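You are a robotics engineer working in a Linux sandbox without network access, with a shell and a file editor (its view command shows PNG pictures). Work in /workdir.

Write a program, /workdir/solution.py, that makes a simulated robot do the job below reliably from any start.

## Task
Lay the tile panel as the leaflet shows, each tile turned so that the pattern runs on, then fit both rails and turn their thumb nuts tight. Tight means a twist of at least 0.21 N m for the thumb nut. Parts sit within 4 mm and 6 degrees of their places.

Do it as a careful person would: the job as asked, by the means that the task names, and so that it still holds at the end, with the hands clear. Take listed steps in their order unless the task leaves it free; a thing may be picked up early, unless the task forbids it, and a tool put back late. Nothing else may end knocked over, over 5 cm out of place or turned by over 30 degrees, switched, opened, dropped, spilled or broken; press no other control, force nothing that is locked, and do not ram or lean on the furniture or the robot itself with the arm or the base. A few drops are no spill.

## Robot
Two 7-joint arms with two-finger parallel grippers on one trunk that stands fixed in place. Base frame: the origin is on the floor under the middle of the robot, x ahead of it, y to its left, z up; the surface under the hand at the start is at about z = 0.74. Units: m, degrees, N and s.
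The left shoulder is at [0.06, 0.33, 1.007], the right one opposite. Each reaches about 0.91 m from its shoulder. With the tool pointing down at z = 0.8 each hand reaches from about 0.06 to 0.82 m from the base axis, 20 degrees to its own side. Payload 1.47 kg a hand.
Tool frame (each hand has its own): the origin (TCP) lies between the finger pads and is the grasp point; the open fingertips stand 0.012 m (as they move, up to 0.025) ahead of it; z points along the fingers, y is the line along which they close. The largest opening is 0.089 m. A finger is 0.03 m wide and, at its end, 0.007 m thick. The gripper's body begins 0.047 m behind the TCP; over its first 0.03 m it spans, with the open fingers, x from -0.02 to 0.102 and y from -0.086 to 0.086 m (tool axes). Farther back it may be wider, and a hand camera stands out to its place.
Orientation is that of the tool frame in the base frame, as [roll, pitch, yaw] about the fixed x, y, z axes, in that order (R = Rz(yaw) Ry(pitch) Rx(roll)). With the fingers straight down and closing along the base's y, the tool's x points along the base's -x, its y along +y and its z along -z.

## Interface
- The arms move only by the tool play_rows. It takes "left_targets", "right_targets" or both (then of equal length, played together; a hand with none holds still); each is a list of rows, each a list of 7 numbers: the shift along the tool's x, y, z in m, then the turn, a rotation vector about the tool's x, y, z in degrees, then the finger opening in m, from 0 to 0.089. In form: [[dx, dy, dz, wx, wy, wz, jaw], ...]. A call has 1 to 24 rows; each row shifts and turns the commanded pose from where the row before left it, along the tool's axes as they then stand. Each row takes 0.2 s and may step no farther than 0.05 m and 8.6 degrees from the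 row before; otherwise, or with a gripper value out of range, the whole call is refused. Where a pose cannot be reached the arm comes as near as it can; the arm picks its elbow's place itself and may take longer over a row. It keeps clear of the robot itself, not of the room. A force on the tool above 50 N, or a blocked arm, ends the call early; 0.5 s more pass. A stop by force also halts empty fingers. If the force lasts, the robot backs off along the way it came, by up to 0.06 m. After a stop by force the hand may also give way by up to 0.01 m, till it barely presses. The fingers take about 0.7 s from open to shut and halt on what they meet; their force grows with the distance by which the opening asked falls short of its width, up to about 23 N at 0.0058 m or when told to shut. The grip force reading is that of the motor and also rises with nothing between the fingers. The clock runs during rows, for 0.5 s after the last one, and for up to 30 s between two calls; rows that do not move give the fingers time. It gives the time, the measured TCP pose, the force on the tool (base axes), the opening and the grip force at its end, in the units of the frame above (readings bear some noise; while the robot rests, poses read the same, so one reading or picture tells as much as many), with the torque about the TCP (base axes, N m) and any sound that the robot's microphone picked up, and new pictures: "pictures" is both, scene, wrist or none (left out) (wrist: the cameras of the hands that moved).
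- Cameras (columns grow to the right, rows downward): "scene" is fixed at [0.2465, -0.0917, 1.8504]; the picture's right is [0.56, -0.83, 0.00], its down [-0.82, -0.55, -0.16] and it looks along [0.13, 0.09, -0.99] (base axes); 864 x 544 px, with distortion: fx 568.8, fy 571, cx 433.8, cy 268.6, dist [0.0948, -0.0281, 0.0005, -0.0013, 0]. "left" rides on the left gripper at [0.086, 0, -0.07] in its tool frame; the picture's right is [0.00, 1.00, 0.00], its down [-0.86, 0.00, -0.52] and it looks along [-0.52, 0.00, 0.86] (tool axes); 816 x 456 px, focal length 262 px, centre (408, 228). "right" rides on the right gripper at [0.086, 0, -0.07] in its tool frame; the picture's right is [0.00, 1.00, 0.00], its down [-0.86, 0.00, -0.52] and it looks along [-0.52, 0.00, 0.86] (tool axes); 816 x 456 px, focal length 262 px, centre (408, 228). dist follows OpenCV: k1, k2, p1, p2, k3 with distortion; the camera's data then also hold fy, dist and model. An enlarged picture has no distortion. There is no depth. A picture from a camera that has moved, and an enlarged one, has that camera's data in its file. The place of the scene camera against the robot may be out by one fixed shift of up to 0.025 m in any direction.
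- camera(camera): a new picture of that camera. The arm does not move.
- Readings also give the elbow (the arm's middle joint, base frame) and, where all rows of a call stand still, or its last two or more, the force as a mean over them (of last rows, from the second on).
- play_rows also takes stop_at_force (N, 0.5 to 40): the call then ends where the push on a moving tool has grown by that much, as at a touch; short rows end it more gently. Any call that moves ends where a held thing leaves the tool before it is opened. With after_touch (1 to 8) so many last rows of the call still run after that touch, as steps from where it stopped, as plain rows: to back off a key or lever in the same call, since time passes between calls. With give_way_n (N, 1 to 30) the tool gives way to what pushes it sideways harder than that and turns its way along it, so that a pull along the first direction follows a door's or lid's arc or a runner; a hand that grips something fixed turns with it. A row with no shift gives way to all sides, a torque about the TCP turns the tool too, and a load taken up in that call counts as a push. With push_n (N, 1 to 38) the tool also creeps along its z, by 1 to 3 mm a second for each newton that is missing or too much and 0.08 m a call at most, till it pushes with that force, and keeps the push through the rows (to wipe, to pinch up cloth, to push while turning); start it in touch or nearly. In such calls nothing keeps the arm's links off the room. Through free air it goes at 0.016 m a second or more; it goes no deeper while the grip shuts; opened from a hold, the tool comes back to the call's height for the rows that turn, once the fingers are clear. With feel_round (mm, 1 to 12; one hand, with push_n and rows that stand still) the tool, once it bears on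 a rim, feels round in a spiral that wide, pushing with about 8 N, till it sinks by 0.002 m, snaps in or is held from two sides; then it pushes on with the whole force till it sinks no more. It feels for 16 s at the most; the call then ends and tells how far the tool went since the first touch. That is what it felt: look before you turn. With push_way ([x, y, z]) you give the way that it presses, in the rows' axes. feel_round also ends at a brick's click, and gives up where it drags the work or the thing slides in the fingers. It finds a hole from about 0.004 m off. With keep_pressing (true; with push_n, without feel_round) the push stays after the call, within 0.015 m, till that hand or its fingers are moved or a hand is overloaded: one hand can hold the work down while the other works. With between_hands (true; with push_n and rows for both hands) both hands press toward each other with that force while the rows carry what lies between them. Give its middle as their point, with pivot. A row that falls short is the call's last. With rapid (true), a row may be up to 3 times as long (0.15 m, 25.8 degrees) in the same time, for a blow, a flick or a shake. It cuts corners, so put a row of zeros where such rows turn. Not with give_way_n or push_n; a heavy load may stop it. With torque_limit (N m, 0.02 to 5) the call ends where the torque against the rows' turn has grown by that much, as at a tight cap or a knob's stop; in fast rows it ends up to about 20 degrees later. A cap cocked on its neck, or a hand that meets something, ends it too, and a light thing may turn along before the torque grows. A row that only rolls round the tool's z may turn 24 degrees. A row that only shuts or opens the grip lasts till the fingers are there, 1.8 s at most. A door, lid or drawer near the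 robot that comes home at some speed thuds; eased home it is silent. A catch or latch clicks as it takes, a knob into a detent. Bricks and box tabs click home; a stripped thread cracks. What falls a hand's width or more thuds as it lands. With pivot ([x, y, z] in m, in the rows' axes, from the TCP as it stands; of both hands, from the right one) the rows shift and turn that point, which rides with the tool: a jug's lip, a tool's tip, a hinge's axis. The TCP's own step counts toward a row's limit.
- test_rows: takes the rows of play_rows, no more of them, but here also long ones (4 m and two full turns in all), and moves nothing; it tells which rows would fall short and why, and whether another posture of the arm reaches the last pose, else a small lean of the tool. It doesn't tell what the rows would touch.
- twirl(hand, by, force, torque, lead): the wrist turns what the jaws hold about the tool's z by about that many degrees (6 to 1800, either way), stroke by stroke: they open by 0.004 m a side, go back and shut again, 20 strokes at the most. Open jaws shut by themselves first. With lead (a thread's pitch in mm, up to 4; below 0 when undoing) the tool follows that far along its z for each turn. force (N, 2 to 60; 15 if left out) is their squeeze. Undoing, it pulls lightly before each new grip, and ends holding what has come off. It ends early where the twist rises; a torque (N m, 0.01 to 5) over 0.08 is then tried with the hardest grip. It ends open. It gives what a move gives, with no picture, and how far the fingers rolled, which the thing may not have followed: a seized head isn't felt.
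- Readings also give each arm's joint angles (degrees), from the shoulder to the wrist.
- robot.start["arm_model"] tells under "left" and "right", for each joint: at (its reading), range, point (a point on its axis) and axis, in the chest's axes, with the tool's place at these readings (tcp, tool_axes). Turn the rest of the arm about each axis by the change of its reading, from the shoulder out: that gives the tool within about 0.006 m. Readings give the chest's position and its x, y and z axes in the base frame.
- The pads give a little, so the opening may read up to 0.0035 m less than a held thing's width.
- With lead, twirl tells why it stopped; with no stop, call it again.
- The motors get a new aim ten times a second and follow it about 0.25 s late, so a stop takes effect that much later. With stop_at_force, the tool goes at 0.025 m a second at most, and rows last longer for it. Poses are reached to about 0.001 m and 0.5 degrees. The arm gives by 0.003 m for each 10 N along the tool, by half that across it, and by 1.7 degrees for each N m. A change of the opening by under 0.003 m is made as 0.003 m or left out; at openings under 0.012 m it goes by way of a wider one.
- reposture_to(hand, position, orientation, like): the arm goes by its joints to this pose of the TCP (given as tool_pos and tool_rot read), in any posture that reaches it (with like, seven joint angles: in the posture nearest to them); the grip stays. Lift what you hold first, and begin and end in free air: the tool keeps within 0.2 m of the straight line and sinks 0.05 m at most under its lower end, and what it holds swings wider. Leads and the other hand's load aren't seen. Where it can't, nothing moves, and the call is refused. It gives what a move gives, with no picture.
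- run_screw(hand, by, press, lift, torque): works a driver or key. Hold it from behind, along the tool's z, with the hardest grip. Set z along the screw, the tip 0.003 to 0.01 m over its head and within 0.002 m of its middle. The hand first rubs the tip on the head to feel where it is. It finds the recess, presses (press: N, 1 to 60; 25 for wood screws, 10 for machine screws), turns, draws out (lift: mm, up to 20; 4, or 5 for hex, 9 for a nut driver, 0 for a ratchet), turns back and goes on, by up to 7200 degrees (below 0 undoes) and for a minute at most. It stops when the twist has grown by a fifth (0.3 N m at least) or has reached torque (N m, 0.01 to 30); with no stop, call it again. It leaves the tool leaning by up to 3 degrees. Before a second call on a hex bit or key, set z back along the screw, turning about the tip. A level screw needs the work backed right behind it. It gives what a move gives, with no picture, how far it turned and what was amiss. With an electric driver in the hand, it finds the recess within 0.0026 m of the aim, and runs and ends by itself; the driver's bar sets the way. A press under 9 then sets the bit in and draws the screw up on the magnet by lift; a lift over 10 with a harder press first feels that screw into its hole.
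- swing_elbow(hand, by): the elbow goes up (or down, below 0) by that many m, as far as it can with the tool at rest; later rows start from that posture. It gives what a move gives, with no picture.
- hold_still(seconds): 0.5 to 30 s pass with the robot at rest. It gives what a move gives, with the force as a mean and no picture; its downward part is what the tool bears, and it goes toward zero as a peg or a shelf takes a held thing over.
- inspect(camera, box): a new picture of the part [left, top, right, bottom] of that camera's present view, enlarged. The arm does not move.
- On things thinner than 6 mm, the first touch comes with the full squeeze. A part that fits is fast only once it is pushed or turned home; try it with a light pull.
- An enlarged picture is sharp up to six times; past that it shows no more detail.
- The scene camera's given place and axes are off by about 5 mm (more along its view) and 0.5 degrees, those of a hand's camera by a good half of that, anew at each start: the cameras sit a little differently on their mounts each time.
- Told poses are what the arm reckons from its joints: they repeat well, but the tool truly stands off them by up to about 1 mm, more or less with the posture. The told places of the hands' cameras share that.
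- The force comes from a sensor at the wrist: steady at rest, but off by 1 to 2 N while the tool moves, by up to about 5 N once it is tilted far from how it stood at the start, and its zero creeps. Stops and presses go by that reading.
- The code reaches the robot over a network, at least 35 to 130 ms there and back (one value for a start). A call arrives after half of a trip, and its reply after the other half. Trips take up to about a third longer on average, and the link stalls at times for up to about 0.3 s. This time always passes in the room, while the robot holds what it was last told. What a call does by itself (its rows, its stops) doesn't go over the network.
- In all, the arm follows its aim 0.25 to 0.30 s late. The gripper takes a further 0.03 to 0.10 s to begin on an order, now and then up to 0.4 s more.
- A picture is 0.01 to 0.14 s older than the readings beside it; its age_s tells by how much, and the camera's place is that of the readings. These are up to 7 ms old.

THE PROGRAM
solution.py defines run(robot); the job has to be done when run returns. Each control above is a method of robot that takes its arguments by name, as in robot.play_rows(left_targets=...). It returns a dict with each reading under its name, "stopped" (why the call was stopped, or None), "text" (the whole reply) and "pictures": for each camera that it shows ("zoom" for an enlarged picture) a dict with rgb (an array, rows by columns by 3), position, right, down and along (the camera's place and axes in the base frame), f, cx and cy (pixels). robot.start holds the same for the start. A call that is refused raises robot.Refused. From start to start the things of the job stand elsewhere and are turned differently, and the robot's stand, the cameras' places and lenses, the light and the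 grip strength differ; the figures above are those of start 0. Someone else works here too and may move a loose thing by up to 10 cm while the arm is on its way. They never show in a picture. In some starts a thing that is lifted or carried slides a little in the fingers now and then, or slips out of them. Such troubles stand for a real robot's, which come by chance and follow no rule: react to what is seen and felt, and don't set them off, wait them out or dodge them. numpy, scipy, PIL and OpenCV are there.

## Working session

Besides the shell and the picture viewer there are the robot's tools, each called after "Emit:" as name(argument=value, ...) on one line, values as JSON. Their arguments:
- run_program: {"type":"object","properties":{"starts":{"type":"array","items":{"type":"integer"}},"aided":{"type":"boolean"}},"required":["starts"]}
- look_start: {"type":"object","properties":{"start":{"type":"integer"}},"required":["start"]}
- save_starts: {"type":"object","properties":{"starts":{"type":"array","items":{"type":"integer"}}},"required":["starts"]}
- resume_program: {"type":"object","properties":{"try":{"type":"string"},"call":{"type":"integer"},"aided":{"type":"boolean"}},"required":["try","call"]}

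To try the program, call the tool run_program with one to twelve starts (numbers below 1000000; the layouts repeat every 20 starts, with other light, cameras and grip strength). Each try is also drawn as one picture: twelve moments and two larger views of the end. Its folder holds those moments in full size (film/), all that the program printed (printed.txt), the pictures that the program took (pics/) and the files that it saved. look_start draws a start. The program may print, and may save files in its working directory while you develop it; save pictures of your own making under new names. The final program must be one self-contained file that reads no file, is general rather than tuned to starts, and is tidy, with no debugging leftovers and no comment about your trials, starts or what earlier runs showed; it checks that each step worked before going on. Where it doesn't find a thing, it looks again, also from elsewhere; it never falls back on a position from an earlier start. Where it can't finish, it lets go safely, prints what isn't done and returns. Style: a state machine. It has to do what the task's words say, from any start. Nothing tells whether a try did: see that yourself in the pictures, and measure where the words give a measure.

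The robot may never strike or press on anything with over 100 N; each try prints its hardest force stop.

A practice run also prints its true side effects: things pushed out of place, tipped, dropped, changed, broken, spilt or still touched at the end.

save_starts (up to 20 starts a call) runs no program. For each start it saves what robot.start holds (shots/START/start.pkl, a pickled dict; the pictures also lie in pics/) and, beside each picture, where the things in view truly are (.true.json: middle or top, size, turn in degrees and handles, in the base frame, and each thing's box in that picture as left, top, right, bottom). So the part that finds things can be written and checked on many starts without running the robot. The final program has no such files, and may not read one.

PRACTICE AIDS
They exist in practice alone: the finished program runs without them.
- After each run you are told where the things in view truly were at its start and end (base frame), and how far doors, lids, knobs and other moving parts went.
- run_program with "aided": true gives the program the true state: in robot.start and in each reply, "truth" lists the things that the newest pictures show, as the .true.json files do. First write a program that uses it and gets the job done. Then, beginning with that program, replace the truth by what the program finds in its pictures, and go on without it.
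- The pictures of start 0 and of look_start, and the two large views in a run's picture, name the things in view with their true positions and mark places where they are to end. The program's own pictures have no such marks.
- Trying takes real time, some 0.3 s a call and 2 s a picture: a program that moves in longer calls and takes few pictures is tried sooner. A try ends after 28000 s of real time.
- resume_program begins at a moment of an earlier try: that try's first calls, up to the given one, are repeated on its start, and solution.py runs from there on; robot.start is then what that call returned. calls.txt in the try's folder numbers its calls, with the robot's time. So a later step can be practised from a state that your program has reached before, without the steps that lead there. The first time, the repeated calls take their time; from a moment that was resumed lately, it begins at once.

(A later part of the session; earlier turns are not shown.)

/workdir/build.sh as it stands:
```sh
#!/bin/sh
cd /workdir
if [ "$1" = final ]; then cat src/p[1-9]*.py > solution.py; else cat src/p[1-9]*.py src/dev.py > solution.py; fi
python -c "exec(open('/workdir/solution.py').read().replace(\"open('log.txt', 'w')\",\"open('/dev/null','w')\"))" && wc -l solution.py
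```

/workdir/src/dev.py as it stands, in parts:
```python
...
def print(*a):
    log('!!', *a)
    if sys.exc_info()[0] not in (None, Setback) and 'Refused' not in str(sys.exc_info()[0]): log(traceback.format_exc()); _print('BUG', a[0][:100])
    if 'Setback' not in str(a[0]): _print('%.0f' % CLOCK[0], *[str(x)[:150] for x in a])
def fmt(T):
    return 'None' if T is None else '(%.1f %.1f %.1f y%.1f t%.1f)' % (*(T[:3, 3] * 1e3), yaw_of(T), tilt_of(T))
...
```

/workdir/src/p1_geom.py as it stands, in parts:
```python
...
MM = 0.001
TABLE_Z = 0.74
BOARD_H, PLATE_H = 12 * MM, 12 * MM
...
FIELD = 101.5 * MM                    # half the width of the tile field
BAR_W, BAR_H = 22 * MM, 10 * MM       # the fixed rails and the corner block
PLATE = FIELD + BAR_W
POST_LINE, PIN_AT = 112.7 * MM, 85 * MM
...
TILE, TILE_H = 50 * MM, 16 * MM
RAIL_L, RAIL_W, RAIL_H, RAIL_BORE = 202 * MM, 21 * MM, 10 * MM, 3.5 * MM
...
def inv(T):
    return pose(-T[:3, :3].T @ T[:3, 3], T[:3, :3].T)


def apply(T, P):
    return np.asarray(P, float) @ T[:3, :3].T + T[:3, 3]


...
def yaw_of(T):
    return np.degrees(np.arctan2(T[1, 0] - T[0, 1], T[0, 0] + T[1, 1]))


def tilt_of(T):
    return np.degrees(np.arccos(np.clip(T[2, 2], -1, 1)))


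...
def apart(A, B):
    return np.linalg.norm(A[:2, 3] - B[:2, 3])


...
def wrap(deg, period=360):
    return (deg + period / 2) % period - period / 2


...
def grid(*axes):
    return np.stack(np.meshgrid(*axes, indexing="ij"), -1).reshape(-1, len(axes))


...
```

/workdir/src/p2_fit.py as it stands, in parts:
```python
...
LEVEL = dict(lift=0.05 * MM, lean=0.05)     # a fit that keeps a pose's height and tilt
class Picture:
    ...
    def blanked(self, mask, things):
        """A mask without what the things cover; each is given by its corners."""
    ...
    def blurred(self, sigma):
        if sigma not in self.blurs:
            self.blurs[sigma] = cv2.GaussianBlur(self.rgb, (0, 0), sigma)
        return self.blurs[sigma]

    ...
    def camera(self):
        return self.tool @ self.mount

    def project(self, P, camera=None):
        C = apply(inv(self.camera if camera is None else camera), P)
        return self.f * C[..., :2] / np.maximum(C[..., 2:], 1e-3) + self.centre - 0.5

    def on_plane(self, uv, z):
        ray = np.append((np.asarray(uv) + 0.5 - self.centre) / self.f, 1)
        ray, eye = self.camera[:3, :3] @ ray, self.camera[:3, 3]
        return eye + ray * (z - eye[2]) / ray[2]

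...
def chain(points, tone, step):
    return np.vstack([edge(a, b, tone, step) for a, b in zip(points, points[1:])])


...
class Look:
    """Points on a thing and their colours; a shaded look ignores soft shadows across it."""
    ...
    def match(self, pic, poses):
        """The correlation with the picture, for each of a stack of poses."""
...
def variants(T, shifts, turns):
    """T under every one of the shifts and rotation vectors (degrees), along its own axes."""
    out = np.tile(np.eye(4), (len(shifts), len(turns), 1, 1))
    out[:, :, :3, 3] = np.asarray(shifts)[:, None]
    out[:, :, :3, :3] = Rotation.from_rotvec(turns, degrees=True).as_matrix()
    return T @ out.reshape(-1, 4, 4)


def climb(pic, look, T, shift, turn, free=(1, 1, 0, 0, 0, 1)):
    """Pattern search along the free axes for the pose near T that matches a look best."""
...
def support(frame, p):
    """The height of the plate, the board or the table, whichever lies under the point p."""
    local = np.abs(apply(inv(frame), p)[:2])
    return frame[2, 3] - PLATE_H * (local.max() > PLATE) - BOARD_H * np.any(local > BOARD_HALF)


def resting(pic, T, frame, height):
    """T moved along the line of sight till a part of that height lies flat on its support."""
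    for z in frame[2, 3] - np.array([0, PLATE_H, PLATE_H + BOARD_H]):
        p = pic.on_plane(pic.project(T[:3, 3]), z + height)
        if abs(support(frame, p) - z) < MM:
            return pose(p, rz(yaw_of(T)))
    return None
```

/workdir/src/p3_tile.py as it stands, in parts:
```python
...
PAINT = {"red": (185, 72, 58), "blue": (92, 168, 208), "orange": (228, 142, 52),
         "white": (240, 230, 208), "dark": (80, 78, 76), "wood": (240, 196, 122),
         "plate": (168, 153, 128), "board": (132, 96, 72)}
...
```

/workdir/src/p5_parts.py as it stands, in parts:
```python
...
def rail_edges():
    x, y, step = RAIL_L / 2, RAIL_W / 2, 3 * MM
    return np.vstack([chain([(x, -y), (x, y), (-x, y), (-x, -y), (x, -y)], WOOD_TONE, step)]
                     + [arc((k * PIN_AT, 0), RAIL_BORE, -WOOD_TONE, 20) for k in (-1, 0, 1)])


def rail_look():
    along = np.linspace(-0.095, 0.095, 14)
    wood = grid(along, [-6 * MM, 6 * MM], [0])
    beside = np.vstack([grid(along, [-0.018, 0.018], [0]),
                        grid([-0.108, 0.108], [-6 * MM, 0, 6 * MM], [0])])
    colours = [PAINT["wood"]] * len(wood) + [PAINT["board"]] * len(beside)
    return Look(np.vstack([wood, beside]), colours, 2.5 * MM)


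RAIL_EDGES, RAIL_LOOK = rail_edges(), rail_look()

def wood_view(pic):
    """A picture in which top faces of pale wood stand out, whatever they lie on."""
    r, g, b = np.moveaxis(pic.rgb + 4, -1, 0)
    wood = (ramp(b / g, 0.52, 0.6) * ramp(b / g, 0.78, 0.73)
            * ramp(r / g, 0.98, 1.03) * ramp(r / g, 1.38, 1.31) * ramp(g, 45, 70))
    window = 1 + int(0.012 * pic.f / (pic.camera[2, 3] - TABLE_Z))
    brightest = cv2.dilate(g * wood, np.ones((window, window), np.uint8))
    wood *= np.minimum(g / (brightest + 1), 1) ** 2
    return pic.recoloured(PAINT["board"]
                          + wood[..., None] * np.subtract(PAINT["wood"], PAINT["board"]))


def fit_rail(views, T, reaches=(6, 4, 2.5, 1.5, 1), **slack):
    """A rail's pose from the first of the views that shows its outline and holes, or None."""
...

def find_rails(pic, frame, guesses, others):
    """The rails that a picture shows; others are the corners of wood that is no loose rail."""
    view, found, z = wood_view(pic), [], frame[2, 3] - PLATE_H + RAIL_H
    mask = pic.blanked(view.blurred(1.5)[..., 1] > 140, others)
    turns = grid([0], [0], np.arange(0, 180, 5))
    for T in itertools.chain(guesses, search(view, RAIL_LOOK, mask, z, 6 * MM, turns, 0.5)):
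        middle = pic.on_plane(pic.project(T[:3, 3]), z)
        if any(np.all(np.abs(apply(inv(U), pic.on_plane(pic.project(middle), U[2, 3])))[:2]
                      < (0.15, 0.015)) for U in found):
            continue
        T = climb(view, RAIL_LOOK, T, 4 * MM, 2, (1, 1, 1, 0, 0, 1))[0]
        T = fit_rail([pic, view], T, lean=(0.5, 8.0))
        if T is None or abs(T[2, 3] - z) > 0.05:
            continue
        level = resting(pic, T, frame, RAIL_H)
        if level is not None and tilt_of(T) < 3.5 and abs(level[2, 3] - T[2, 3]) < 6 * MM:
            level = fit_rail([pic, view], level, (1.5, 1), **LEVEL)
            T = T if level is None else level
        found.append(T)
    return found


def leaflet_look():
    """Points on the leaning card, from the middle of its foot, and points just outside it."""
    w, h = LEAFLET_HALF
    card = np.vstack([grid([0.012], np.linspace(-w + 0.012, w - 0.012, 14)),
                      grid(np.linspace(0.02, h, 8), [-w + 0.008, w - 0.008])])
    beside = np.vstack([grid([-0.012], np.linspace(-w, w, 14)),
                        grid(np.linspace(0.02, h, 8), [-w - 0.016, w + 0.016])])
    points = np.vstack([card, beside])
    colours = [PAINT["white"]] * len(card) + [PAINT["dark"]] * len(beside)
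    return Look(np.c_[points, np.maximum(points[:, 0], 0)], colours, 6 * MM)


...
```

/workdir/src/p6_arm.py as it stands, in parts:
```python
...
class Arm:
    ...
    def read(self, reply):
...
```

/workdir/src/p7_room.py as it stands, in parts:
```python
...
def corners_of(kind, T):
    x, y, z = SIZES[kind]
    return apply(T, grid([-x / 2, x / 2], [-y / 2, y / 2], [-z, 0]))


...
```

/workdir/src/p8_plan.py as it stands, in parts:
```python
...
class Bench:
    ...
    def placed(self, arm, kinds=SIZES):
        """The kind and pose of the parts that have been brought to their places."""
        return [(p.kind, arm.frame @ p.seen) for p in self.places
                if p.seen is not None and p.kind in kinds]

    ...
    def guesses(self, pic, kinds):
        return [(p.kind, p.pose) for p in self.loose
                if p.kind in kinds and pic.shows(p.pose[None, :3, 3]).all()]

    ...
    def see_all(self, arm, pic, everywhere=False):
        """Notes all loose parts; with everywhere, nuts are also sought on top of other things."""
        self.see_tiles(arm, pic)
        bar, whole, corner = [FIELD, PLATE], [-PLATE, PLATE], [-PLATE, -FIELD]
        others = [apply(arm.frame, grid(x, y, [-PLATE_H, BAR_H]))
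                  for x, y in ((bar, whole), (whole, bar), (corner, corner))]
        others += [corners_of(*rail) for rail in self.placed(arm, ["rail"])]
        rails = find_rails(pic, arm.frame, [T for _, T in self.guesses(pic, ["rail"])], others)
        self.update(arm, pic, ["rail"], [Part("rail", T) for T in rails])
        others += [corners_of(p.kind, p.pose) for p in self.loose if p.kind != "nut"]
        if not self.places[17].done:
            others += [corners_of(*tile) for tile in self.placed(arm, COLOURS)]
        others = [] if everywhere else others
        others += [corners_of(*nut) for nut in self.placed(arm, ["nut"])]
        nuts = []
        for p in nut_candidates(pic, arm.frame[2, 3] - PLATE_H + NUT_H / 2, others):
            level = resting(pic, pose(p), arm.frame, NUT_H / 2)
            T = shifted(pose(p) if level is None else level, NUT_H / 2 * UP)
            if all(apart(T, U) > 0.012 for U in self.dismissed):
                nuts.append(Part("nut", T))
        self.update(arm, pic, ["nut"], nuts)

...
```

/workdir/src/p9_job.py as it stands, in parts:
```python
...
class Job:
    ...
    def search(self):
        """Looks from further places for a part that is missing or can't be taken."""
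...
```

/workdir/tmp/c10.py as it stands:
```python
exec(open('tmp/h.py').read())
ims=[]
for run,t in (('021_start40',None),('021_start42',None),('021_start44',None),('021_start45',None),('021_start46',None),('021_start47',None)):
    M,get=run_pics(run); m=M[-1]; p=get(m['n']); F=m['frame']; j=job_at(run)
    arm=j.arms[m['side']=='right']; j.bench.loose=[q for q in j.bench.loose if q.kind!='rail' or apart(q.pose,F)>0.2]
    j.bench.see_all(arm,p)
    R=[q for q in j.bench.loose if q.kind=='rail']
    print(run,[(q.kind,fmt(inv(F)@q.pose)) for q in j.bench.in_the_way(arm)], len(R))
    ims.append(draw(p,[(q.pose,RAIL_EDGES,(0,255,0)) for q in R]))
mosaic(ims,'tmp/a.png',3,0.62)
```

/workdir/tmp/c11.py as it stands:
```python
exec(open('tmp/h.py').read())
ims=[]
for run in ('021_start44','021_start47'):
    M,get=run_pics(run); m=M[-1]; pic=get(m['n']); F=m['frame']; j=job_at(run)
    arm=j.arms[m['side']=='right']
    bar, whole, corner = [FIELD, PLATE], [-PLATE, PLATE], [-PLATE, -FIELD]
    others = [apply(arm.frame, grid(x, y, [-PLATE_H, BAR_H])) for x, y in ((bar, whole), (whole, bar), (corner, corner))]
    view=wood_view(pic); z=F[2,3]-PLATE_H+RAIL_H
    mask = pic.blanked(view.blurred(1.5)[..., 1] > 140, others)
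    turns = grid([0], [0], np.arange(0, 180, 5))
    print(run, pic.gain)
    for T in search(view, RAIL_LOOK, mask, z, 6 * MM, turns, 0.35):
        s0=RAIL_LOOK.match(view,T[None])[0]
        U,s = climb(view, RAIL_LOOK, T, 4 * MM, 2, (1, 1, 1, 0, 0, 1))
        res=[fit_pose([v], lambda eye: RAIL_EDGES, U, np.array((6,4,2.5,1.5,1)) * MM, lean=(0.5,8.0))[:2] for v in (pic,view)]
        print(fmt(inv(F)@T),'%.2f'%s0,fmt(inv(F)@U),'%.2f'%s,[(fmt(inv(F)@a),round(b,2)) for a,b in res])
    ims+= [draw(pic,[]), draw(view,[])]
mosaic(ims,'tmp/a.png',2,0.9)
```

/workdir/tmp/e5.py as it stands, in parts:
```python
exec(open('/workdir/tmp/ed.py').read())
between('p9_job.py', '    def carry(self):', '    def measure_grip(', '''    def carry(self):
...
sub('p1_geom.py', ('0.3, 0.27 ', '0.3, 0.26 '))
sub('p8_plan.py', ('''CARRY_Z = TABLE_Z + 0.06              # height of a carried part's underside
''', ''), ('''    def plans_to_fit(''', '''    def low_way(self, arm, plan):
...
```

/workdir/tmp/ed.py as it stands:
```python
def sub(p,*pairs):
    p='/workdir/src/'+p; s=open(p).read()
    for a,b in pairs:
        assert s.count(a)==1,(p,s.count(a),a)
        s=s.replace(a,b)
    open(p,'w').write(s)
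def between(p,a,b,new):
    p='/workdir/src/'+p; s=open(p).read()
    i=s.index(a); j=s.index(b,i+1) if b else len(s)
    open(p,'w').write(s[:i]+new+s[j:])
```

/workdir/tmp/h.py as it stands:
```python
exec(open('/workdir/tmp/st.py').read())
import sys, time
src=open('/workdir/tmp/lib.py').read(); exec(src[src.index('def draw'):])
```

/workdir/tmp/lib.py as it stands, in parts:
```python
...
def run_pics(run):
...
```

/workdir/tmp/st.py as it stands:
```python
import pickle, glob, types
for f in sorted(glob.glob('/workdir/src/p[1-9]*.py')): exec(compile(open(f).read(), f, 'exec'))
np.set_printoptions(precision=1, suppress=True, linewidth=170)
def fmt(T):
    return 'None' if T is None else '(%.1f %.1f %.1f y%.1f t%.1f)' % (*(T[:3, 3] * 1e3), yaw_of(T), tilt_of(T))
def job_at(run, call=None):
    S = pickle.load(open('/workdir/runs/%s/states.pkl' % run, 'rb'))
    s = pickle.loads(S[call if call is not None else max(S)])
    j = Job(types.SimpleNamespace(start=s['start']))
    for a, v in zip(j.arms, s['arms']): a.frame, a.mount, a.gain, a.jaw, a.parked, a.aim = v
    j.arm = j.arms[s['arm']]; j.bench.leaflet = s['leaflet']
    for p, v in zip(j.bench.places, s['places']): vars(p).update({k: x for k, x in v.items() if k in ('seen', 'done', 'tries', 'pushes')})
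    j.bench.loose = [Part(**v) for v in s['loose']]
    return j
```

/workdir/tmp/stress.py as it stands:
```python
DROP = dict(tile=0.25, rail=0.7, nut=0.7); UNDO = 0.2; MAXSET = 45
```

View /workdir/tmp/a.png

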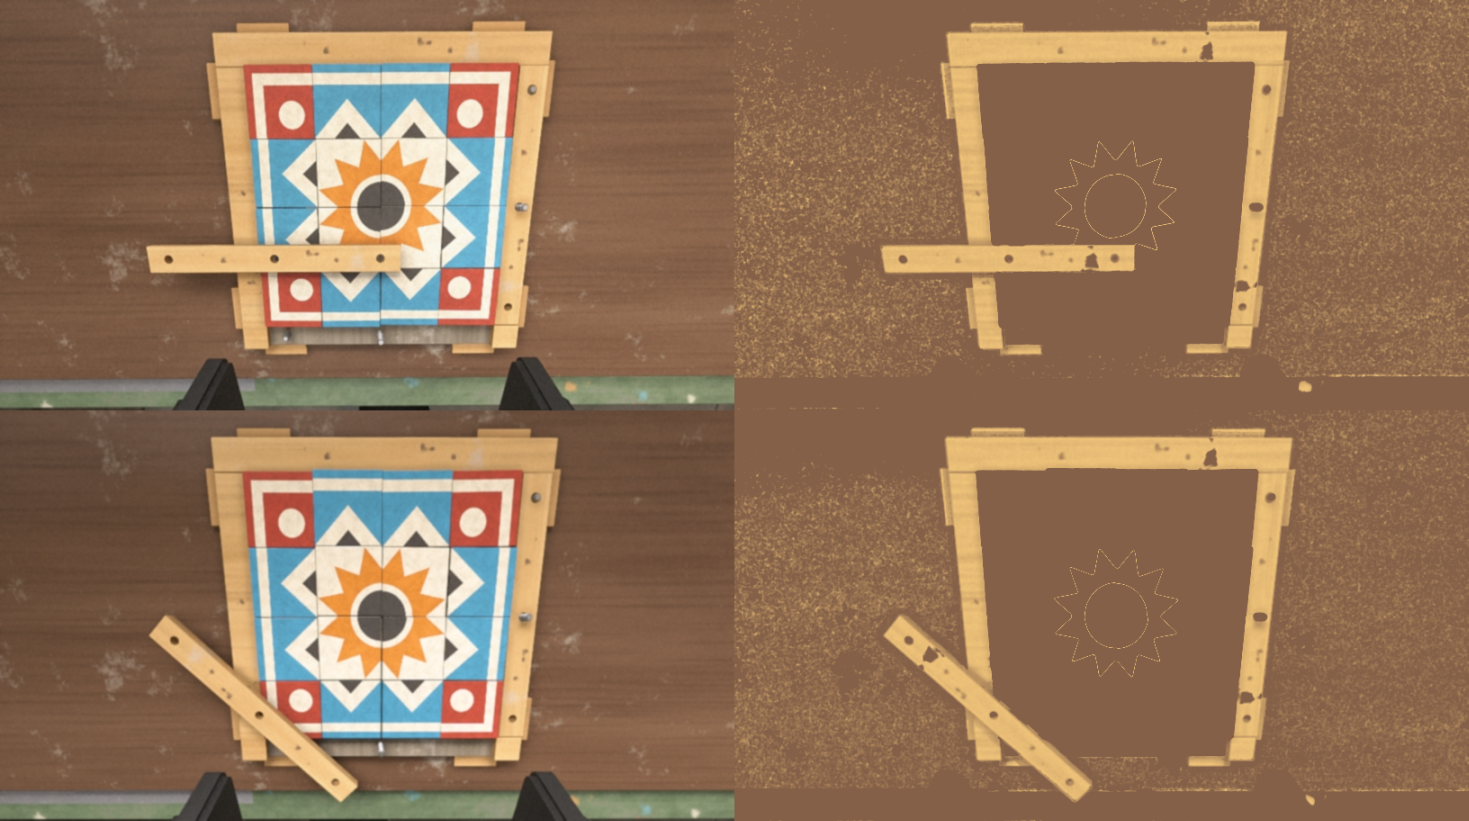

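```bash
cd /workdir && python - <<'E'
exec(open('tmp/ed.py').read())
sub('p5_parts.py',("""    for T in itertools.chain(guesses, search(view, RAIL_LOOK, mask, z, 6 * MM, turns, 0.5)):
        middle = pic.on_plane(pic.project(T[:3, 3]), z)
        if any(np.all(np.abs(apply(inv(U), pic.on_plane(pic.project(middle), U[2, 3])))[:2]
                      < (0.15, 0.015)) for U in found):
""","""    searches = [search(view, RAIL_LOOK, mask, z + lift, 6 * MM, turns, 0.5, most)
                for lift, most in ((0, 24), (PLATE_H + TILE_H, 12))]
    for T in itertools.chain(guesses, *searches):
        if any(np.all(np.abs(apply(inv(U), pic.on_plane(pic.project(T[:3, 3]), U[2, 3])))[:2]
                      < (0.15, 0.015)) for U in found):
"""))
E
time python tmp/c10.py
```

```text
021_start40 [('rail', '(14.1 138.0 17.8 y101.8 t11.3)')] 2
021_start42 [('rail', '(-52.2 67.5 26.1 y90.6 t0.2)')] 2
021_start44 [('rail', '(-39.1 86.0 25.9 y89.8 t0.1)')] 2
021_start45 [('rail', '(45.3 -174.2 0.8 y27.0 t2.9)'), ('rail', '(23.3 -44.7 26.5 y47.3 t0.1)')] 3
021_start46 [('rail', '(20.3 -141.1 10.6 y11.7 t6.9)'), ('rail', '(30.0 -23.1 26.6 y61.5 t0.1)')] 3
021_start47 [] 0
real	0m2.063s
user	0m3.367s
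sys	0m0.138s
```

```bash
cd /workdir && sed -i "s/for run in ('021_start44','021_start47')/for run in ('021_start47',)/; s/z=F\[2,3\]-PLATE_H+RAIL_H/z=F[2,3]+TILE_H+RAIL_H/" tmp/c11.py && python tmp/c11.py | head -12
```

```text
021_start47 [1. 1. 1.]
(-17.5 -104.3 26.0 y-0.1 t0.0) 0.86 (-13.5 -104.3 32.0 y-0.1 t0.0) 0.89 [('(-19.8 -109.9 16.8 y0.5 t0.1)', 0.62), ('(-20.0 -110.3 16.5 y0.3 t0.5)', 0.52)]
(12.5 -104.3 26.0 y-0.1 t0.0) 0.85 (12.5 -104.3 30.0 y0.9 t0.0) 0.87 [('(11.6 -101.7 34.9 y1.0 t1.2)', 0.61), ('(19.0 -110.4 15.5 y1.6 t2.2)', 0.56)]
(42.5 -104.4 26.0 y-0.1 t0.0) 0.78 (46.5 -104.4 28.0 y1.9 t0.0) 0.80 [('(43.3 -110.0 15.1 y0.4 t0.4)', 0.57), ('(39.4 -108.8 18.6 y2.8 t5.0)', 0.5)]
(-47.5 -104.2 26.0 y-0.1 t0.0) 0.75 (-47.5 -108.2 24.0 y-1.1 t0.0) 0.78 [('(-46.0 -109.9 17.4 y-0.3 t1.9)', 0.56), ('(-47.7 -113.5 9.9 y-2.7 t6.6)', 0.53)]
(-89.1 87.8 26.0 y44.9 t0.0) 0.72 (-91.9 87.8 20.0 y46.9 t0.0) 0.77 [('(-90.0 86.6 27.8 y45.5 t0.1)', 0.62), ('(-84.7 88.2 32.4 y50.2 t9.3)', 0.45)]
(-53.0 123.8 26.0 y44.9 t0.0) 0.68 (-51.7 125.2 26.0 y46.9 t0.0) 0.68 [('(-52.5 123.6 29.7 y45.6 t0.2)', 0.54), ('(-54.0 122.6 28.9 y45.3 t0.5)', 0.51)]
(-107.1 69.9 26.0 y44.9 t0.0) 0.65 (-104.4 75.5 18.0 y46.9 t0.0) 0.71 [('(-102.7 71.9 30.8 y45.5 t0.1)', 0.61), ('(-102.2 70.7 31.3 y47.4 t2.6)', 0.41)]
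(-77.5 -104.2 26.0 y-0.1 t0.0) 0.61 (-77.5 -108.2 22.0 y-2.1 t0.0) 0.65 [('(-84.3 -113.1 10.7 y1.5 t2.3)', 0.58), ('(-84.3 -113.5 10.3 y-1.4 t3.6)', 0.5)]
(72.5 -104.5 26.0 y-0.1 t0.0) 0.59 (74.5 -104.4 28.0 y1.9 t0.0) 0.60 [('(79.2 -109.2 16.3 y0.5 t0.2)', 0.59), ('(73.2 -109.8 15.6 y4.4 t8.4)', 0.45)]
(-35.0 141.7 26.0 y44.9 t0.0) 0.52 (-42.0 134.6 28.0 y46.9 t0.0) 0.63 [('(-43.1 132.5 30.8 y45.6 t0.2)', 0.54), ('(-43.2 132.8 30.2 y46.4 t1.9)', 0.5)]
(-131.2 45.9 26.0 y44.9 t0.0) 0.48 (-129.8 47.3 22.0 y44.9 t0.0) 0.49 [('(-129.6 46.1 28.5 y45.4 t0.2)', 0.57), ('(-122.7 39.3 46.3 y49.2 t6.0)', 0.35)]
```

```bash
cd /workdir && cp src/p5_parts.py tmp/p5_before.py && python - <<'E'
exec(open('tmp/ed.py').read())
between('p5_parts.py','def rail_look():','def wood_view','''def rail_look(along, holes, blur):
    """A rail's face and what lies round it, sampled at those places along it."""
    wood = grid(along, [-6.5 * MM, 6.5 * MM], [0])
    beside = np.vstack([grid(along, [-0.018, 0.018], [0]), grid(holes, [-MM, MM], [0]),
                        grid([-0.106, 0.106], [-6 * MM, 0, 6 * MM], [0])])
    colours = [PAINT["wood"]] * len(wood) + [PAINT["board"]] * len(beside)
    return Look(np.vstack([wood, beside]), colours, blur)


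RAIL_EDGES = rail_edges()
RAIL_GLANCE = rail_look(np.linspace(-0.095, 0.095, 14), [], 2.5 * MM)
RAIL_LOOK = rail_look([-0.096, -0.07, 0.07, 0.096], [-PIN_AT, 0, PIN_AT], MM)


''')
sub('p5_parts.py',("search(view, RAIL_LOOK, mask","search(view, RAIL_GLANCE, mask"),
("""        T = climb(view, RAIL_LOOK, T, 4 * MM, 2, (1, 1, 1, 0, 0, 1))[0]
        T = fit_rail([pic, view], T, lean=(0.5, 8.0))
""","""        T = climb(view, RAIL_GLANCE, T, 4 * MM, 2, (1, 1, 1, 0, 0, 1))[0]
        slid = variants(T, grid(np.arange(-20, 21, 2), [-2, 0, 2], [0]) * MM,
                        grid([0], [0], [-2, 0, 2]))
        T = fit_rail([pic, view], slid[np.argmax(RAIL_LOOK.match(view, slid))], lean=(0.5, 8.0))
"""))
E
time python tmp/c10.py; ls tmp/*.py | head -80; cat tmp/lib.py | sed -n '/def draw/,$p'
```

```text
021_start40 [('rail', '(14.1 138.0 17.8 y101.8 t11.3)')] 2
021_start42 [('rail', '(-52.1 67.4 26.8 y90.7 t0.1)')] 2
021_start44 [('rail', '(-39.1 86.0 25.6 y89.8 t0.2)')] 2
021_start45 [('rail', '(23.3 -44.7 26.5 y47.3 t0.1)')] 3
021_start46 [('rail', '(30.0 -23.1 26.6 y61.5 t0.1)'), ('rail', '(20.3 -141.1 10.6 y11.7 t6.9)')] 3
021_start47 [('rail', '(-77.3 100.8 25.8 y45.7 t0.6)')] 1
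tmp/c1.py
tmp/c10.py
tmp/c11.py
tmp/c2.py
tmp/c3.py
tmp/c4.py
tmp/c5.py
tmp/c6.py
tmp/c7.py
tmp/c8.py
tmp/c9.py
tmp/e1.py
tmp/e2.py
tmp/e3.py
tmp/e4.py
tmp/e5.py
tmp/ed.py
tmp/h.py
tmp/lib.py
tmp/m.py
tmp/m1.py
tmp/m2.py
tmp/m3.py
tmp/p5_before.py
tmp/st.py
tmp/stress.py
tmp/survey_main.py
tmp/t1.py
tmp/t10.py
tmp/t2.py
tmp/t3.py
tmp/t4.py
tmp/t5.py
tmp/t6.py
tmp/t7.py
tmp/t8.py
tmp/t9.py
tmp/v.py
tmp/x1.py
def draw(pic,items,im=None):
    im=np.clip(pic.rgb,0,255).astype(np.uint8).copy() if im is None else im
    for T,E,col in items:
        for u in pic.project(apply(T,E[:,:3])): 
            if np.abs(u).max()<5000: cv2.circle(im,(int(u[0]*8),int(u[1]*8)),5,col,-1,cv2.LINE_AA,3)
    return im
def mosaic(ims,name='tmp/a.png',c=2,scale=1):
    ims=list(ims)
    while len(ims)%c: ims.append(ims[0]*0)
    m=np.vstack([np.hstack(ims[i:i+c]) for i in range(0,len(ims),c)])[...,::-1]
    cv2.imwrite(name,cv2.resize(m,None,fx=scale,fy=scale,interpolation=cv2.INTER_AREA))
RUNS=['009_start0','008_start1']+['009_start%d'%i for i in range(2,8)]
def calibrated(r,side):
    S,P=load(r)
    idx=[i for i,s in enumerate(S) if s['side']==side]
    p=P[idx[0]]; F=find_frame(p)
    gain=white_balance(p,F)
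    F[2,3]=.764
    F,ag,seat=fit_pose([P[i] for i in idx if S[i]['tag'] in('find','calib')],lambda eye:FRAME_EDGES,F,np.array([10,7,5,3,2,1.2,.8,.6])*MM,lift=1e-5,lean=0.1,mount=(5*MM,1.0))
    for i in idx: P[i].rgb=P[i].rgb*np.float32(gain); P[i].blurs={}; P[i].mount=seat
    return [S[i] for i in idx],[P[i] for i in idx],F,ag,seat
def run_pics(run):
    d=glob.glob('/workdir/runs/%s*'%run)[0]
    M=pickle.load(open(d+'/meta.pkl','rb'))
    files=[f for f in sorted(glob.glob(d+'/pics/*.png'),key=lambda f:int(f.split('/')[-1].split('_')[0])) if not f.split('/')[-1].startswith('000_')]
    assert abs(len(files)-len(M))<=1,(len(files),len(M))
    def get(n):
        i=[k for k,m in enumerate(M) if m['n']==n][0]; m=M[i]
        rgb=cv2.imread(files[i])[...,::-1]
        p=Picture(dict(rgb=rgb,f=m['f'],cx=m['c'][0],cy=m['c'][1]),m['tool'],m['mount'],m['jaw'],m['gain']); p.m=m; p.raw=rgb
        return p
    return M,get
real	0m1.535s
user	0m2.647s
sys	0m0.135s
```

```bash
cd /workdir && nproc && cat > tmp/c12.py <<'E'
exec(open('tmp/h.py').read())
import os
new_find=find_rails
G=dict(globals()); exec(open('tmp/p5_before.py').read(),G); old_find=G['find_rails']
run=sys.argv[1]
M,get=run_pics(run); n=0; tot=0
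for m in M:
    if m['frame'] is None or m['f']>420: continue
    try: pic=get(m['n'])
    except Exception: continue
    if pic.camera[2,3]-TABLE_Z<0.2: continue
    F=m['frame']
    bar, whole, corner = [FIELD, PLATE], [-PLATE, PLATE], [-PLATE, -FIELD]
    others = [apply(F, grid(x, y, [-PLATE_H, BAR_H])) for x, y in ((bar, whole), (whole, bar), (corner, corner))]
    a=old_find(pic,F,[],others); b=new_find(pic,F,[],others); n+=1; tot+=len(b)
    if len(a)!=len(b) or any(min(apart(x,y) for y in b)>0.004 for x in a):
        print(run,m['n'],[fmt(inv(F)@x) for x in a],'=>',[fmt(inv(F)@x) for x in b])
print(run,n,tot)
E
ls runs | grep -E '^(019|021)' | OMP_NUM_THREADS=1 xargs -P 4 -n1 python tmp/c12.py 2>&1 | cut -c1-220
```

```text
2
019_start0 622 [] => ['(0.3 -113.3 10.0 y-0.1 t0.0)', '(-112.5 -0.1 10.0 y90.2 t0.0)']
019_start0 688 ['(-112.0 -0.1 10.0 y90.2 t0.0)'] => []
019_start0 29 21
019_start21 571 ['(1.1 -112.8 10.0 y0.1 t0.0)'] => ['(86.1 -112.7 10.0 y0.1 t0.0)']
019_start21 600 [] => ['(85.6 -113.0 10.0 y-0.0 t0.0)']
019_start21 29 29
019_start24 633 ['(-0.4 -113.0 10.0 y0.0 t0.0)'] => ['(84.7 -113.0 10.0 y0.0 t0.0)']
019_start24 662 ['(-112.9 -0.4 10.0 y89.7 t0.0)'] => ['(0.1 -113.1 10.0 y0.0 t0.0)']
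019_start24 36 36
019_start22 546 ['(84.4 -111.8 13.7 y2.9 t7.3)'] => ['(0.3 -113.3 10.0 y0.2 t0.0)']
019_start22 575 ['(0.6 -113.1 10.0 y0.2 t0.0)'] => ['(-113.4 -0.1 10.0 y89.9 t0.0)', '(85.3 -112.5 11.0 y-1.5 t3.7)']
019_start22 587 ['(-112.9 -0.0 10.0 y89.8 t0.0)'] => ['(-112.9 -0.0 10.0 y89.8 t0.0)', '(0.3 -113.1 10.0 y0.2 t0.0)']
019_start22 616 ['(-113.4 -0.1 10.0 y90.0 t0.0)', '(85.5 -112.5 10.0 y0.2 t0.0)'] => ['(-113.4 -0.1 10.0 y90.0 t0.0)', '(0.5 -112.8 10.0 y0.3 t0.0)']
019_start22 621 ['(-0.2 -113.2 10.0 y0.3 t0.0)'] => []
019_start22 656 [] => ['(-112.8 -0.1 10.0 y89.9 t0.0)']
019_start22 661 [] => ['(-113.0 0.7 10.0 y89.8 t0.0)', '(0.2 -112.5 10.0 y0.2 t0.0)']
019_start22 671 ['(-0.2 -113.4 10.0 y0.2 t0.0)'] => ['(-0.2 -113.4 10.0 y0.2 t0.0)', '(-114.9 -0.7 10.0 y89.9 t0.0)']
019_start22 50 32
019_start25 602 ['(1.6 -112.8 19.9 y-0.2 t2.6)'] => ['(-112.0 0.3 10.0 y90.2 t0.0)']
019_start25 607 [] => ['(-5.3 -147.9 -31.4 y-4.7 t6.4)']
019_start25 25 26
019_start27 570 ['(85.4 -113.2 10.0 y0.1 t0.0)'] => ['(0.4 -113.3 10.0 y0.1 t0.0)']
019_start27 575 ['(38.3 439.8 -14.0 y178.4 t0.0)'] => ['(38.3 439.8 -14.0 y178.4 t0.0)', '(0.8 -115.8 7.8 y0.8 t0.8)']
019_start27 580 [] => ['(0.8 -113.7 10.0 y0.1 t0.0)']
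019_start27 585 ['(38.9 439.8 -14.0 y-1.6 t0.0)'] => ['(38.9 439.8 -14.0 y-1.6 t0.0)', '(-0.2 -113.6 10.0 y0.1 t0.0)']
019_start27 610 ['(0.3 -112.2 10.0 y0.2 t0.0)'] => []
019_start27 52 22
019_start3 550 ['(85.6 -113.0 10.0 y-0.0 t0.0)'] => ['(0.5 -113.0 10.0 y-0.0 t0.0)']
019_start3 560 [] => ['(0.6 -112.6 10.0 y-0.1 t0.0)']
019_start3 592 ['(0.8 -113.0 10.0 y0.0 t0.0)'] => ['(0.8 -113.0 10.0 y0.0 t0.0)', '(-113.0 -0.3 10.0 y90.3 t0.0)']
019_start3 28 28
019_start26 27 21
021_start40 741 ['(0.7 -112.4 10.0 y-0.1 t0.0)'] => ['(85.8 -112.6 10.0 y-0.2 t0.0)']
021_start40 37 24
021_start42 39 28
021_start43 77 56
021_start44 722 ['(0.3 -113.2 10.0 y-0.3 t0.0)'] => ['(85.4 -113.6 10.0 y-0.2 t0.0)']
021_start44 739 ['(84.8 -113.4 10.0 y-0.3 t0.0)', '(-39.1 86.0 25.9 y89.8 t0.1)'] => ['(-0.2 -113.0 10.0 y-0.3 t0.0)', '(-39.1 86.0 25.6 y89.8 t0.2)']
021_start44 39 40
021_start45 43 42
021_start46 37 36
021_start47 758 ['(-40.5 200.2 -2.0 y0.0 t0.0)', '(84.7 -111.8 11.6 y2.3 t5.0)'] => ['(-40.5 200.2 -2.0 y0.0 t0.0)', '(0.1 -113.0 10.0 y0.5 t0.0)']
021_start47 775 [] => ['(-77.3 100.8 25.8 y45.7 t0.6)', '(0.7 -112.7 10.0 y0.5 t0.0)']
021_start47 43 17
021_start41 768 ['(19.6 -139.9 10.0 y9.6 t6.8)', '(0.2 -113.4 19.8 y0.3 t5.7)'] => ['(19.6 -139.9 10.1 y9.6 t6.8)']
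021_start41 782 ['(19.8 -140.0 10.5 y9.6 t6.9)'] => ['(19.8 -140.0 10.5 y9.6 t6.9)', '(1.0 -113.5 19.8 y0.4 t4.4)']
021_start41 810 ['(19.7 -139.7 10.3 y9.5 t7.0)'] => ['(19.7 -139.7 10.3 y9.5 t7.0)', '(0.9 -113.3 19.6 y0.5 t4.0)']
021_start41 852 ['(21.1 -139.2 10.0 y9.2 t6.7)'] => ['(21.1 -139.2 10.1 y9.2 t6.7)', '(0.3 -112.3 20.7 y0.9 t6.6)']
021_start41 880 ['(21.2 -139.5 10.7 y9.0 t7.2)'] => ['(21.1 -139.5 10.7 y9.0 t7.2)', '(1.3 -113.5 19.9 y0.4 t4.8)']
021_start41 894 ['(20.7 -139.5 10.4 y9.0 t7.1)'] => ['(20.7 -139.5 10.4 y9.0 t7.1)', '(0.8 -113.5 19.5 y0.4 t5.0)']
021_start41 950 ['(20.7 -139.3 10.3 y9.0 t6.8)'] => ['(20.6 -139.3 10.3 y9.0 t6.8)', '(1.5 -113.1 17.1 y0.5 t4.3)']
021_start41 1090 ['(21.3 -139.4 10.3 y8.7 t7.1)'] => ['(21.3 -139.4 10.3 y8.7 t7.2)', '(0.7 -113.6 20.1 y0.5 t6.0)']
021_start41 1132 ['(21.1 -139.5 10.4 y8.5 t7.1)'] => ['(21.1 -139.5 10.4 y8.5 t7.2)', '(1.1 -113.6 19.1 y0.7 t4.1)']
021_start41 1160 ['(21.3 -139.2 10.3 y8.5 t6.7)'] => ['(21.3 -139.2 10.3 y8.5 t6.7)', '(0.7 -113.4 19.9 y0.6 t5.3)']
021_start41 1249 ['(20.8 -139.7 10.4 y8.3 t6.9)', '(0.2 -112.4 20.5 y1.3 t5.9)'] => ['(20.8 -139.7 10.5 y8.3 t6.9)']
021_start41 1262 ['(21.7 -139.0 10.1 y8.4 t6.8)'] => ['(21.7 -139.0 10.2 y8.4 t6.8)', '(1.5 -111.7 18.9 y1.5 t4.1)']
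021_start41 1290 ['(21.7 -139.5 10.2 y8.4 t6.8)'] => ['(21.7 -139.5 10.2 y8.4 t6.8)', '(0.8 -113.8 19.8 y0.7 t5.5)']
021_start41 1304 ['(21.6 -139.3 10.4 y8.4 t6.9)'] => ['(21.5 -139.3 10.5 y8.4 t7.0)', '(0.6 -113.6 20.0 y0.7 t5.7)']
021_start41 1332 ['(21.5 -139.5 10.3 y8.3 t6.9)'] => ['(21.4 -139.5 10.3 y8.3 t6.9)', '(0.5 -113.8 20.1 y0.5 t5.9)']
021_start41 1346 ['(21.4 -139.5 10.4 y8.4 t6.8)'] => ['(21.4 -139.5 10.4 y8.3 t6.9)', '(0.6 -113.8 19.9 y0.7 t5.3)']
021_start41 1388 ['(21.5 -139.4 10.4 y8.3 t6.9)'] => ['(21.5 -139.4 10.4 y8.3 t7.0)', '(0.9 -113.7 19.8 y0.6 t5.1)']
021_start41 1402 ['(21.8 -139.1 10.2 y8.3 t6.8)'] => ['(21.8 -139.1 10.3 y8.3 t6.8)', '(1.0 -113.4 19.6 y0.6 t5.3)']
021_start41 1444 ['(21.8 -139.1 10.1 y8.3 t6.9)'] => ['(21.8 -139.1 10.1 y8.3 t7.0)', '(1.0 -113.4 20.0 y0.6 t5.4)']
021_start41 1472 ['(21.8 -139.2 10.2 y8.2 t6.6)'] => ['(21.8 -139.2 10.3 y8.2 t6.6)', '(0.7 -113.6 20.1 y0.6 t5.5)']
021_start41 1489 ['(21.3 -139.6 10.2 y8.1 t6.7)'] => ['(21.3 -139.6 10.2 y8.1 t6.7)', '(0.4 -113.8 20.4 y-179.5 t5.6)']
021_start41 1500 ['(21.5 -139.6 10.3 y8.2 t6.8)'] => ['(21.5 -139.6 10.3 y8.2 t6.8)', '(0.3 -114.0 20.4 y0.5 t6.2)']
021_start41 1514 ['(21.7 -139.2 10.1 y8.2 t6.8)'] => ['(21.7 -139.2 10.1 y8.2 t6.8)', '(1.3 -113.4 19.0 y0.7 t4.2)']
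021_start41 1542 ['(21.5 -139.1 10.1 y8.1 t6.8)'] => ['(1.2 -113.3 19.0 y0.6 t4.3)', '(21.5 -139.1 10.1 y8.1 t6.8)']
021_start41 1556 ['(21.3 -139.2 10.5 y8.2 t6.7)'] => ['(21.3 -139.2 10.5 y8.1 t6.8)', '(0.4 -113.5 20.2 y0.6 t5.5)']
021_start41 1626 ['(21.5 -139.5 10.2 y8.0 t6.8)'] => ['(21.5 -139.5 10.2 y8.0 t6.9)', '(1.3 -113.7 19.7 y0.6 t4.1)']
021_start41 1629 ['(21.4 -139.7 10.2 y8.0 t6.8)', '(1.0 -114.0 19.8 y0.4 t5.3)'] => ['(21.4 -139.7 10.2 y8.0 t6.8)']
021_start41 1643 ['(21.4 -139.5 10.2 y8.1 t6.8)', '(1.1 -114.5 17.7 y1.1 t6.9)'] => ['(21.4 -139.5 10.2 y8.1 t6.8)']
021_start41 1654 ['(21.7 -139.5 10.3 y8.1 t6.7)'] => ['(21.7 -139.5 10.3 y8.1 t6.8)', '(0.7 -113.8 20.1 y0.5 t5.8)']
021_start41 1682 ['(21.9 -139.7 10.4 y8.0 t7.1)'] => ['(21.9 -139.7 10.4 y8.0 t7.1)', '(1.6 -113.8 19.2 y0.7 t4.4)']
021_start41 1696 ['(21.5 -139.4 10.0 y8.0 t6.8)'] => ['(21.5 -139.4 10.0 y8.0 t6.8)', '(0.5 -113.6 20.0 y0.5 t6.0)']
021_start41 1710 ['(21.6 -139.5 10.3 y8.0 t6.9)'] => ['(21.6 -139.5 10.4 y8.0 t6.9)', '(0.4 -113.5 20.4 y0.5 t6.1)']
021_start41 1766 ['(21.8 -139.5 10.3 y7.9 t6.9)'] => ['(21.7 -139.5 10.4 y7.9 t6.9)', '(1.8 -113.3 14.8 y0.7 t8.4)']
021_start41 1836 ['(21.3 -139.7 10.3 y7.9 t6.9)'] => ['(21.3 -139.7 10.3 y7.9 t6.9)', '(0.8 -113.9 20.0 y0.8 t5.2)']
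021_start41 195 350
```

```bash
cd /workdir && python - <<'E'
exec(open('tmp/ed.py').read())
between('p5_parts.py','def find_rails','def leaflet_look','''def find_rails(pic, frame, guesses, fitted, others):
    """The loose rails that a picture shows; others are the corners of wood that is no rail."""
    view, found, z = wood_view(pic), [], frame[2, 3] - PLATE_H + RAIL_H
    mask = pic.blanked(view.blurred(1.5)[..., 1] > 140, others)
    turns = grid([0], [0], np.arange(0, 180, 5))
    searches = [search(view, RAIL_GLANCE, mask, z + lift, 6 * MM, turns, 0.5, most)
                for lift, most in ((0, 24), (PLATE_H + TILE_H, 12))]

    def known(T):
        return any(abs(wrap(yaw_of(T) - yaw_of(U), 180)) < 15 and np.all(np.abs(
            apply(inv(U), pic.on_plane(pic.project(T[:3, 3]), U[2, 3])))[:2] < (0.15, 0.015))
            for U in fitted + found)

    for T in itertools.filterfalse(known, itertools.chain(guesses, *searches)):
        T = climb(view, RAIL_GLANCE, T, 4 * MM, 2, (1, 1, 1, 0, 0, 1))[0]
        slid = variants(T, grid(np.arange(-20, 21, 2), [-2, 0, 2], [0]) * MM,
                        grid([0], [0], [-2, 0, 2]))
        T = fit_rail([pic, view], slid[np.argmax(RAIL_LOOK.match(view, slid))], lean=(0.5, 8.0))
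        if T is None or known(T) or not support(frame, T[:3, 3]) - 5 * MM < T[2, 3] < z + 0.05:
            continue
        level = resting(pic, T, frame, RAIL_H)
        if level is not None and tilt_of(T) < 3.5 and abs(level[2, 3] - T[2, 3]) < 6 * MM:
            level = fit_rail([pic, view], level, (1.5, 1), **LEVEL)
            T = T if level is None else level
        found.append(T)
    return found


''')
sub('p8_plan.py',("""        others += [corners_of(*rail) for rail in self.placed(arm, ["rail"])]
        rails = find_rails(pic, arm.frame, [T for _, T in self.guesses(pic, ["rail"])], others)
""","""        fitted = [T for _, T in self.placed(arm, ["rail"])]
        others += [corners_of("rail", T) for T in fitted]
        rails = find_rails(pic, arm.frame, [T for _, T in self.guesses(pic, ["rail"])],
                           fitted, others)
"""))
E
python tmp/c10.py
sed -i 's/b=new_find(pic,F,\[\],others)/b=new_find(pic,F,[],[F@p.pose for p in panel_places()[16:18]],others); a=[x for x in a if min(abs(abs((inv(F)@x)[:2,3])-0.113))>0.004]/' tmp/c12.py
ls runs | grep -E '^(019|021)' | grep -v start41 | OMP_NUM_THREADS=1 xargs -P 2 -n1 python tmp/c12.py 2>&1 | cut -c1-220
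```

```text
021_start40 [('rail', '(14.1 138.0 17.8 y101.8 t11.3)')] 2
021_start42 [('rail', '(-52.1 67.4 26.8 y90.7 t0.1)')] 2
021_start44 [('rail', '(-39.1 86.0 25.6 y89.8 t0.2)')] 2
021_start45 [('rail', '(23.3 -44.7 26.5 y47.3 t0.1)')] 3
021_start46 [('rail', '(30.0 -23.1 26.6 y61.5 t0.1)'), ('rail', '(20.3 -141.1 10.6 y11.7 t6.9)')] 3
021_start47 [('rail', '(-77.3 100.8 25.8 y45.7 t0.6)')] 1
019_start0 29 18
019_start21 29 25
019_start22 50 14
019_start24 36 34
019_start25 25 20
019_start26 27 18
019_start27 52 15
019_start3 37 ['(147.1 306.1 -2.0 y163.4 t0.0)'] => ['(111.4 -252.1 -2.0 y86.4 t0.0)', '(147.1 306.1 -2.0 y163.4 t0.0)']
019_start3 74 [] => ['(110.9 -252.2 -2.0 y86.4 t0.0)']
019_start3 104 [] => ['(111.4 -252.6 -2.0 y86.4 t0.0)']
019_start3 129 [] => ['(111.3 -252.0 -2.0 y86.4 t0.0)']
019_start3 154 [] => ['(111.4 -251.9 -2.0 y86.4 t0.0)']
019_start3 179 [] => ['(111.2 -252.2 -2.0 y86.4 t0.0)']
019_start3 204 [] => ['(110.9 -252.5 -2.0 y86.4 t0.0)']
019_start3 229 [] => ['(111.3 -252.1 -2.0 y86.4 t0.0)']
019_start3 257 [] => ['(111.1 -252.5 -2.0 y86.4 t0.0)']
019_start3 282 [] => ['(111.1 -252.3 -2.0 y86.4 t0.0)']
019_start3 310 [] => ['(111.0 -251.9 -2.0 y86.4 t0.0)']
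019_start3 335 [] => ['(111.6 -251.9 -2.0 y86.4 t0.0)']
019_start3 363 [] => ['(110.8 -252.2 -2.0 y86.4 t0.0)']
019_start3 373 [] => ['(111.0 -252.1 -2.0 y86.4 t0.0)']
019_start3 399 [] => ['(110.7 -252.8 -2.0 y86.4 t0.0)']
019_start3 426 [] => ['(111.1 -252.4 -2.0 y86.4 t0.0)']
019_start3 451 [] => ['(111.0 -251.8 -2.0 y86.4 t0.0)']
019_start3 478 [] => ['(110.9 -252.7 -2.0 y86.4 t0.0)']
019_start3 503 [] => ['(111.5 -252.4 -2.0 y86.4 t0.0)']
019_start3 513 [] => ['(110.8 -252.1 -2.0 y86.4 t0.0)']
019_start3 523 [] => ['(111.0 -252.5 -2.0 y86.4 t0.0)']
019_start3 28 24
021_start40 37 22
021_start42 39 26
021_start43 37 ['(147.6 306.0 -2.0 y163.3 t0.0)'] => ['(111.2 -251.6 -2.0 y86.4 t0.0)', '(147.6 306.0 -2.0 y163.3 t0.0)']
021_start43 74 [] => ['(111.0 -252.3 -2.0 y86.5 t0.0)']
021_start43 106 [] => ['(110.8 -252.1 -2.0 y86.4 t0.0)']
021_start43 132 [] => ['(110.9 -252.7 -2.0 y86.4 t0.0)']
021_start43 147 [] => ['(111.0 -252.2 -2.0 y86.5 t0.0)']
021_start43 188 [] => ['(111.1 -251.8 -2.0 y86.5 t0.0)']
021_start43 216 [] => ['(110.9 -252.1 -2.0 y86.4 t0.0)']
021_start43 243 [] => ['(111.0 -252.2 -2.0 y86.5 t0.0)']
021_start43 272 [] => ['(111.2 -252.3 -2.0 y86.4 t0.0)']
021_start43 275 [] => ['(111.2 -252.4 -2.0 y86.4 t0.0)']
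021_start43 301 [] => ['(111.0 -252.2 -2.0 y86.5 t0.0)']
021_start43 304 [] => ['(111.0 -252.2 -2.0 y86.5 t0.0)']
021_start43 328 [] => ['(110.8 -252.5 -2.0 y86.4 t0.0)']
021_start43 346 [] => ['(110.9 -252.5 -2.0 y86.4 t0.0)']
021_start43 372 [] => ['(111.3 -252.3 -2.0 y86.5 t0.0)']
021_start43 400 [] => ['(110.7 -252.5 -2.0 y86.4 t0.0)']
021_start43 428 [] => ['(110.4 -252.3 -2.0 y86.4 t0.0)']
021_start43 456 [] => ['(111.2 -252.5 -2.0 y86.5 t0.0)']
021_start43 473 [] => ['(110.8 -252.4 -2.0 y86.4 t0.0)']
021_start43 497 [] => ['(110.9 -252.1 -2.0 y86.4 t0.0)']
021_start43 515 [] => ['(111.2 -252.3 -2.0 y86.5 t0.0)']
021_start43 541 [] => ['(111.0 -252.7 -2.0 y86.4 t0.0)']
021_start43 559 [] => ['(110.5 -252.1 -2.0 y86.4 t0.0)']
021_start43 579 [] => ['(110.8 -251.8 -2.0 y86.3 t0.0)']
021_start43 599 [] => ['(111.6 -252.0 -2.0 y86.4 t0.0)']
021_start43 609 [] => ['(111.6 -252.2 -2.0 y86.6 t0.0)']
021_start43 619 [] => ['(110.8 -252.5 -2.0 y86.4 t0.0)']
021_start43 629 [] => ['(111.2 -251.8 -2.0 y86.5 t0.0)']
021_start43 644 [] => ['(111.3 -251.9 -2.0 y86.5 t0.0)']
021_start43 647 [] => ['(111.0 -252.5 -2.0 y86.4 t0.0)']
021_start43 675 [] => ['(111.4 -252.2 -2.0 y86.4 t0.0)']
021_start43 693 [] => ['(110.6 -252.1 -2.0 y86.4 t0.0)']
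021_start43 713 [] => ['(111.1 -252.3 -2.0 y86.3 t0.0)']
021_start43 733 [] => ['(111.0 -251.3 -2.0 y86.5 t0.0)']
021_start43 743 [] => ['(111.7 -252.1 -2.0 y86.5 t0.0)']
021_start43 753 [] => ['(111.0 -252.1 -2.0 y86.4 t0.0)']
021_start43 763 [] => ['(111.3 -251.9 -2.0 y86.5 t0.0)']
021_start43 773 [] => ['(111.1 -252.0 -2.0 y86.4 t0.0)']
021_start43 77 56
021_start44 39 38
021_start45 43 42
021_start46 37 36
021_start47 775 [] => ['(-77.3 100.8 25.8 y45.7 t0.6)']
021_start47 43 15
```

```bash
cd /workdir && echo "DROP = dict(tile=0.12, rail=0.6, nut=0.7); UNDO = 0.25; MAXSET = 45" > tmp/stress.py && ./build.sh && cat tmp/stress.py >> solution.py
```

```text
2181 solution.py
```

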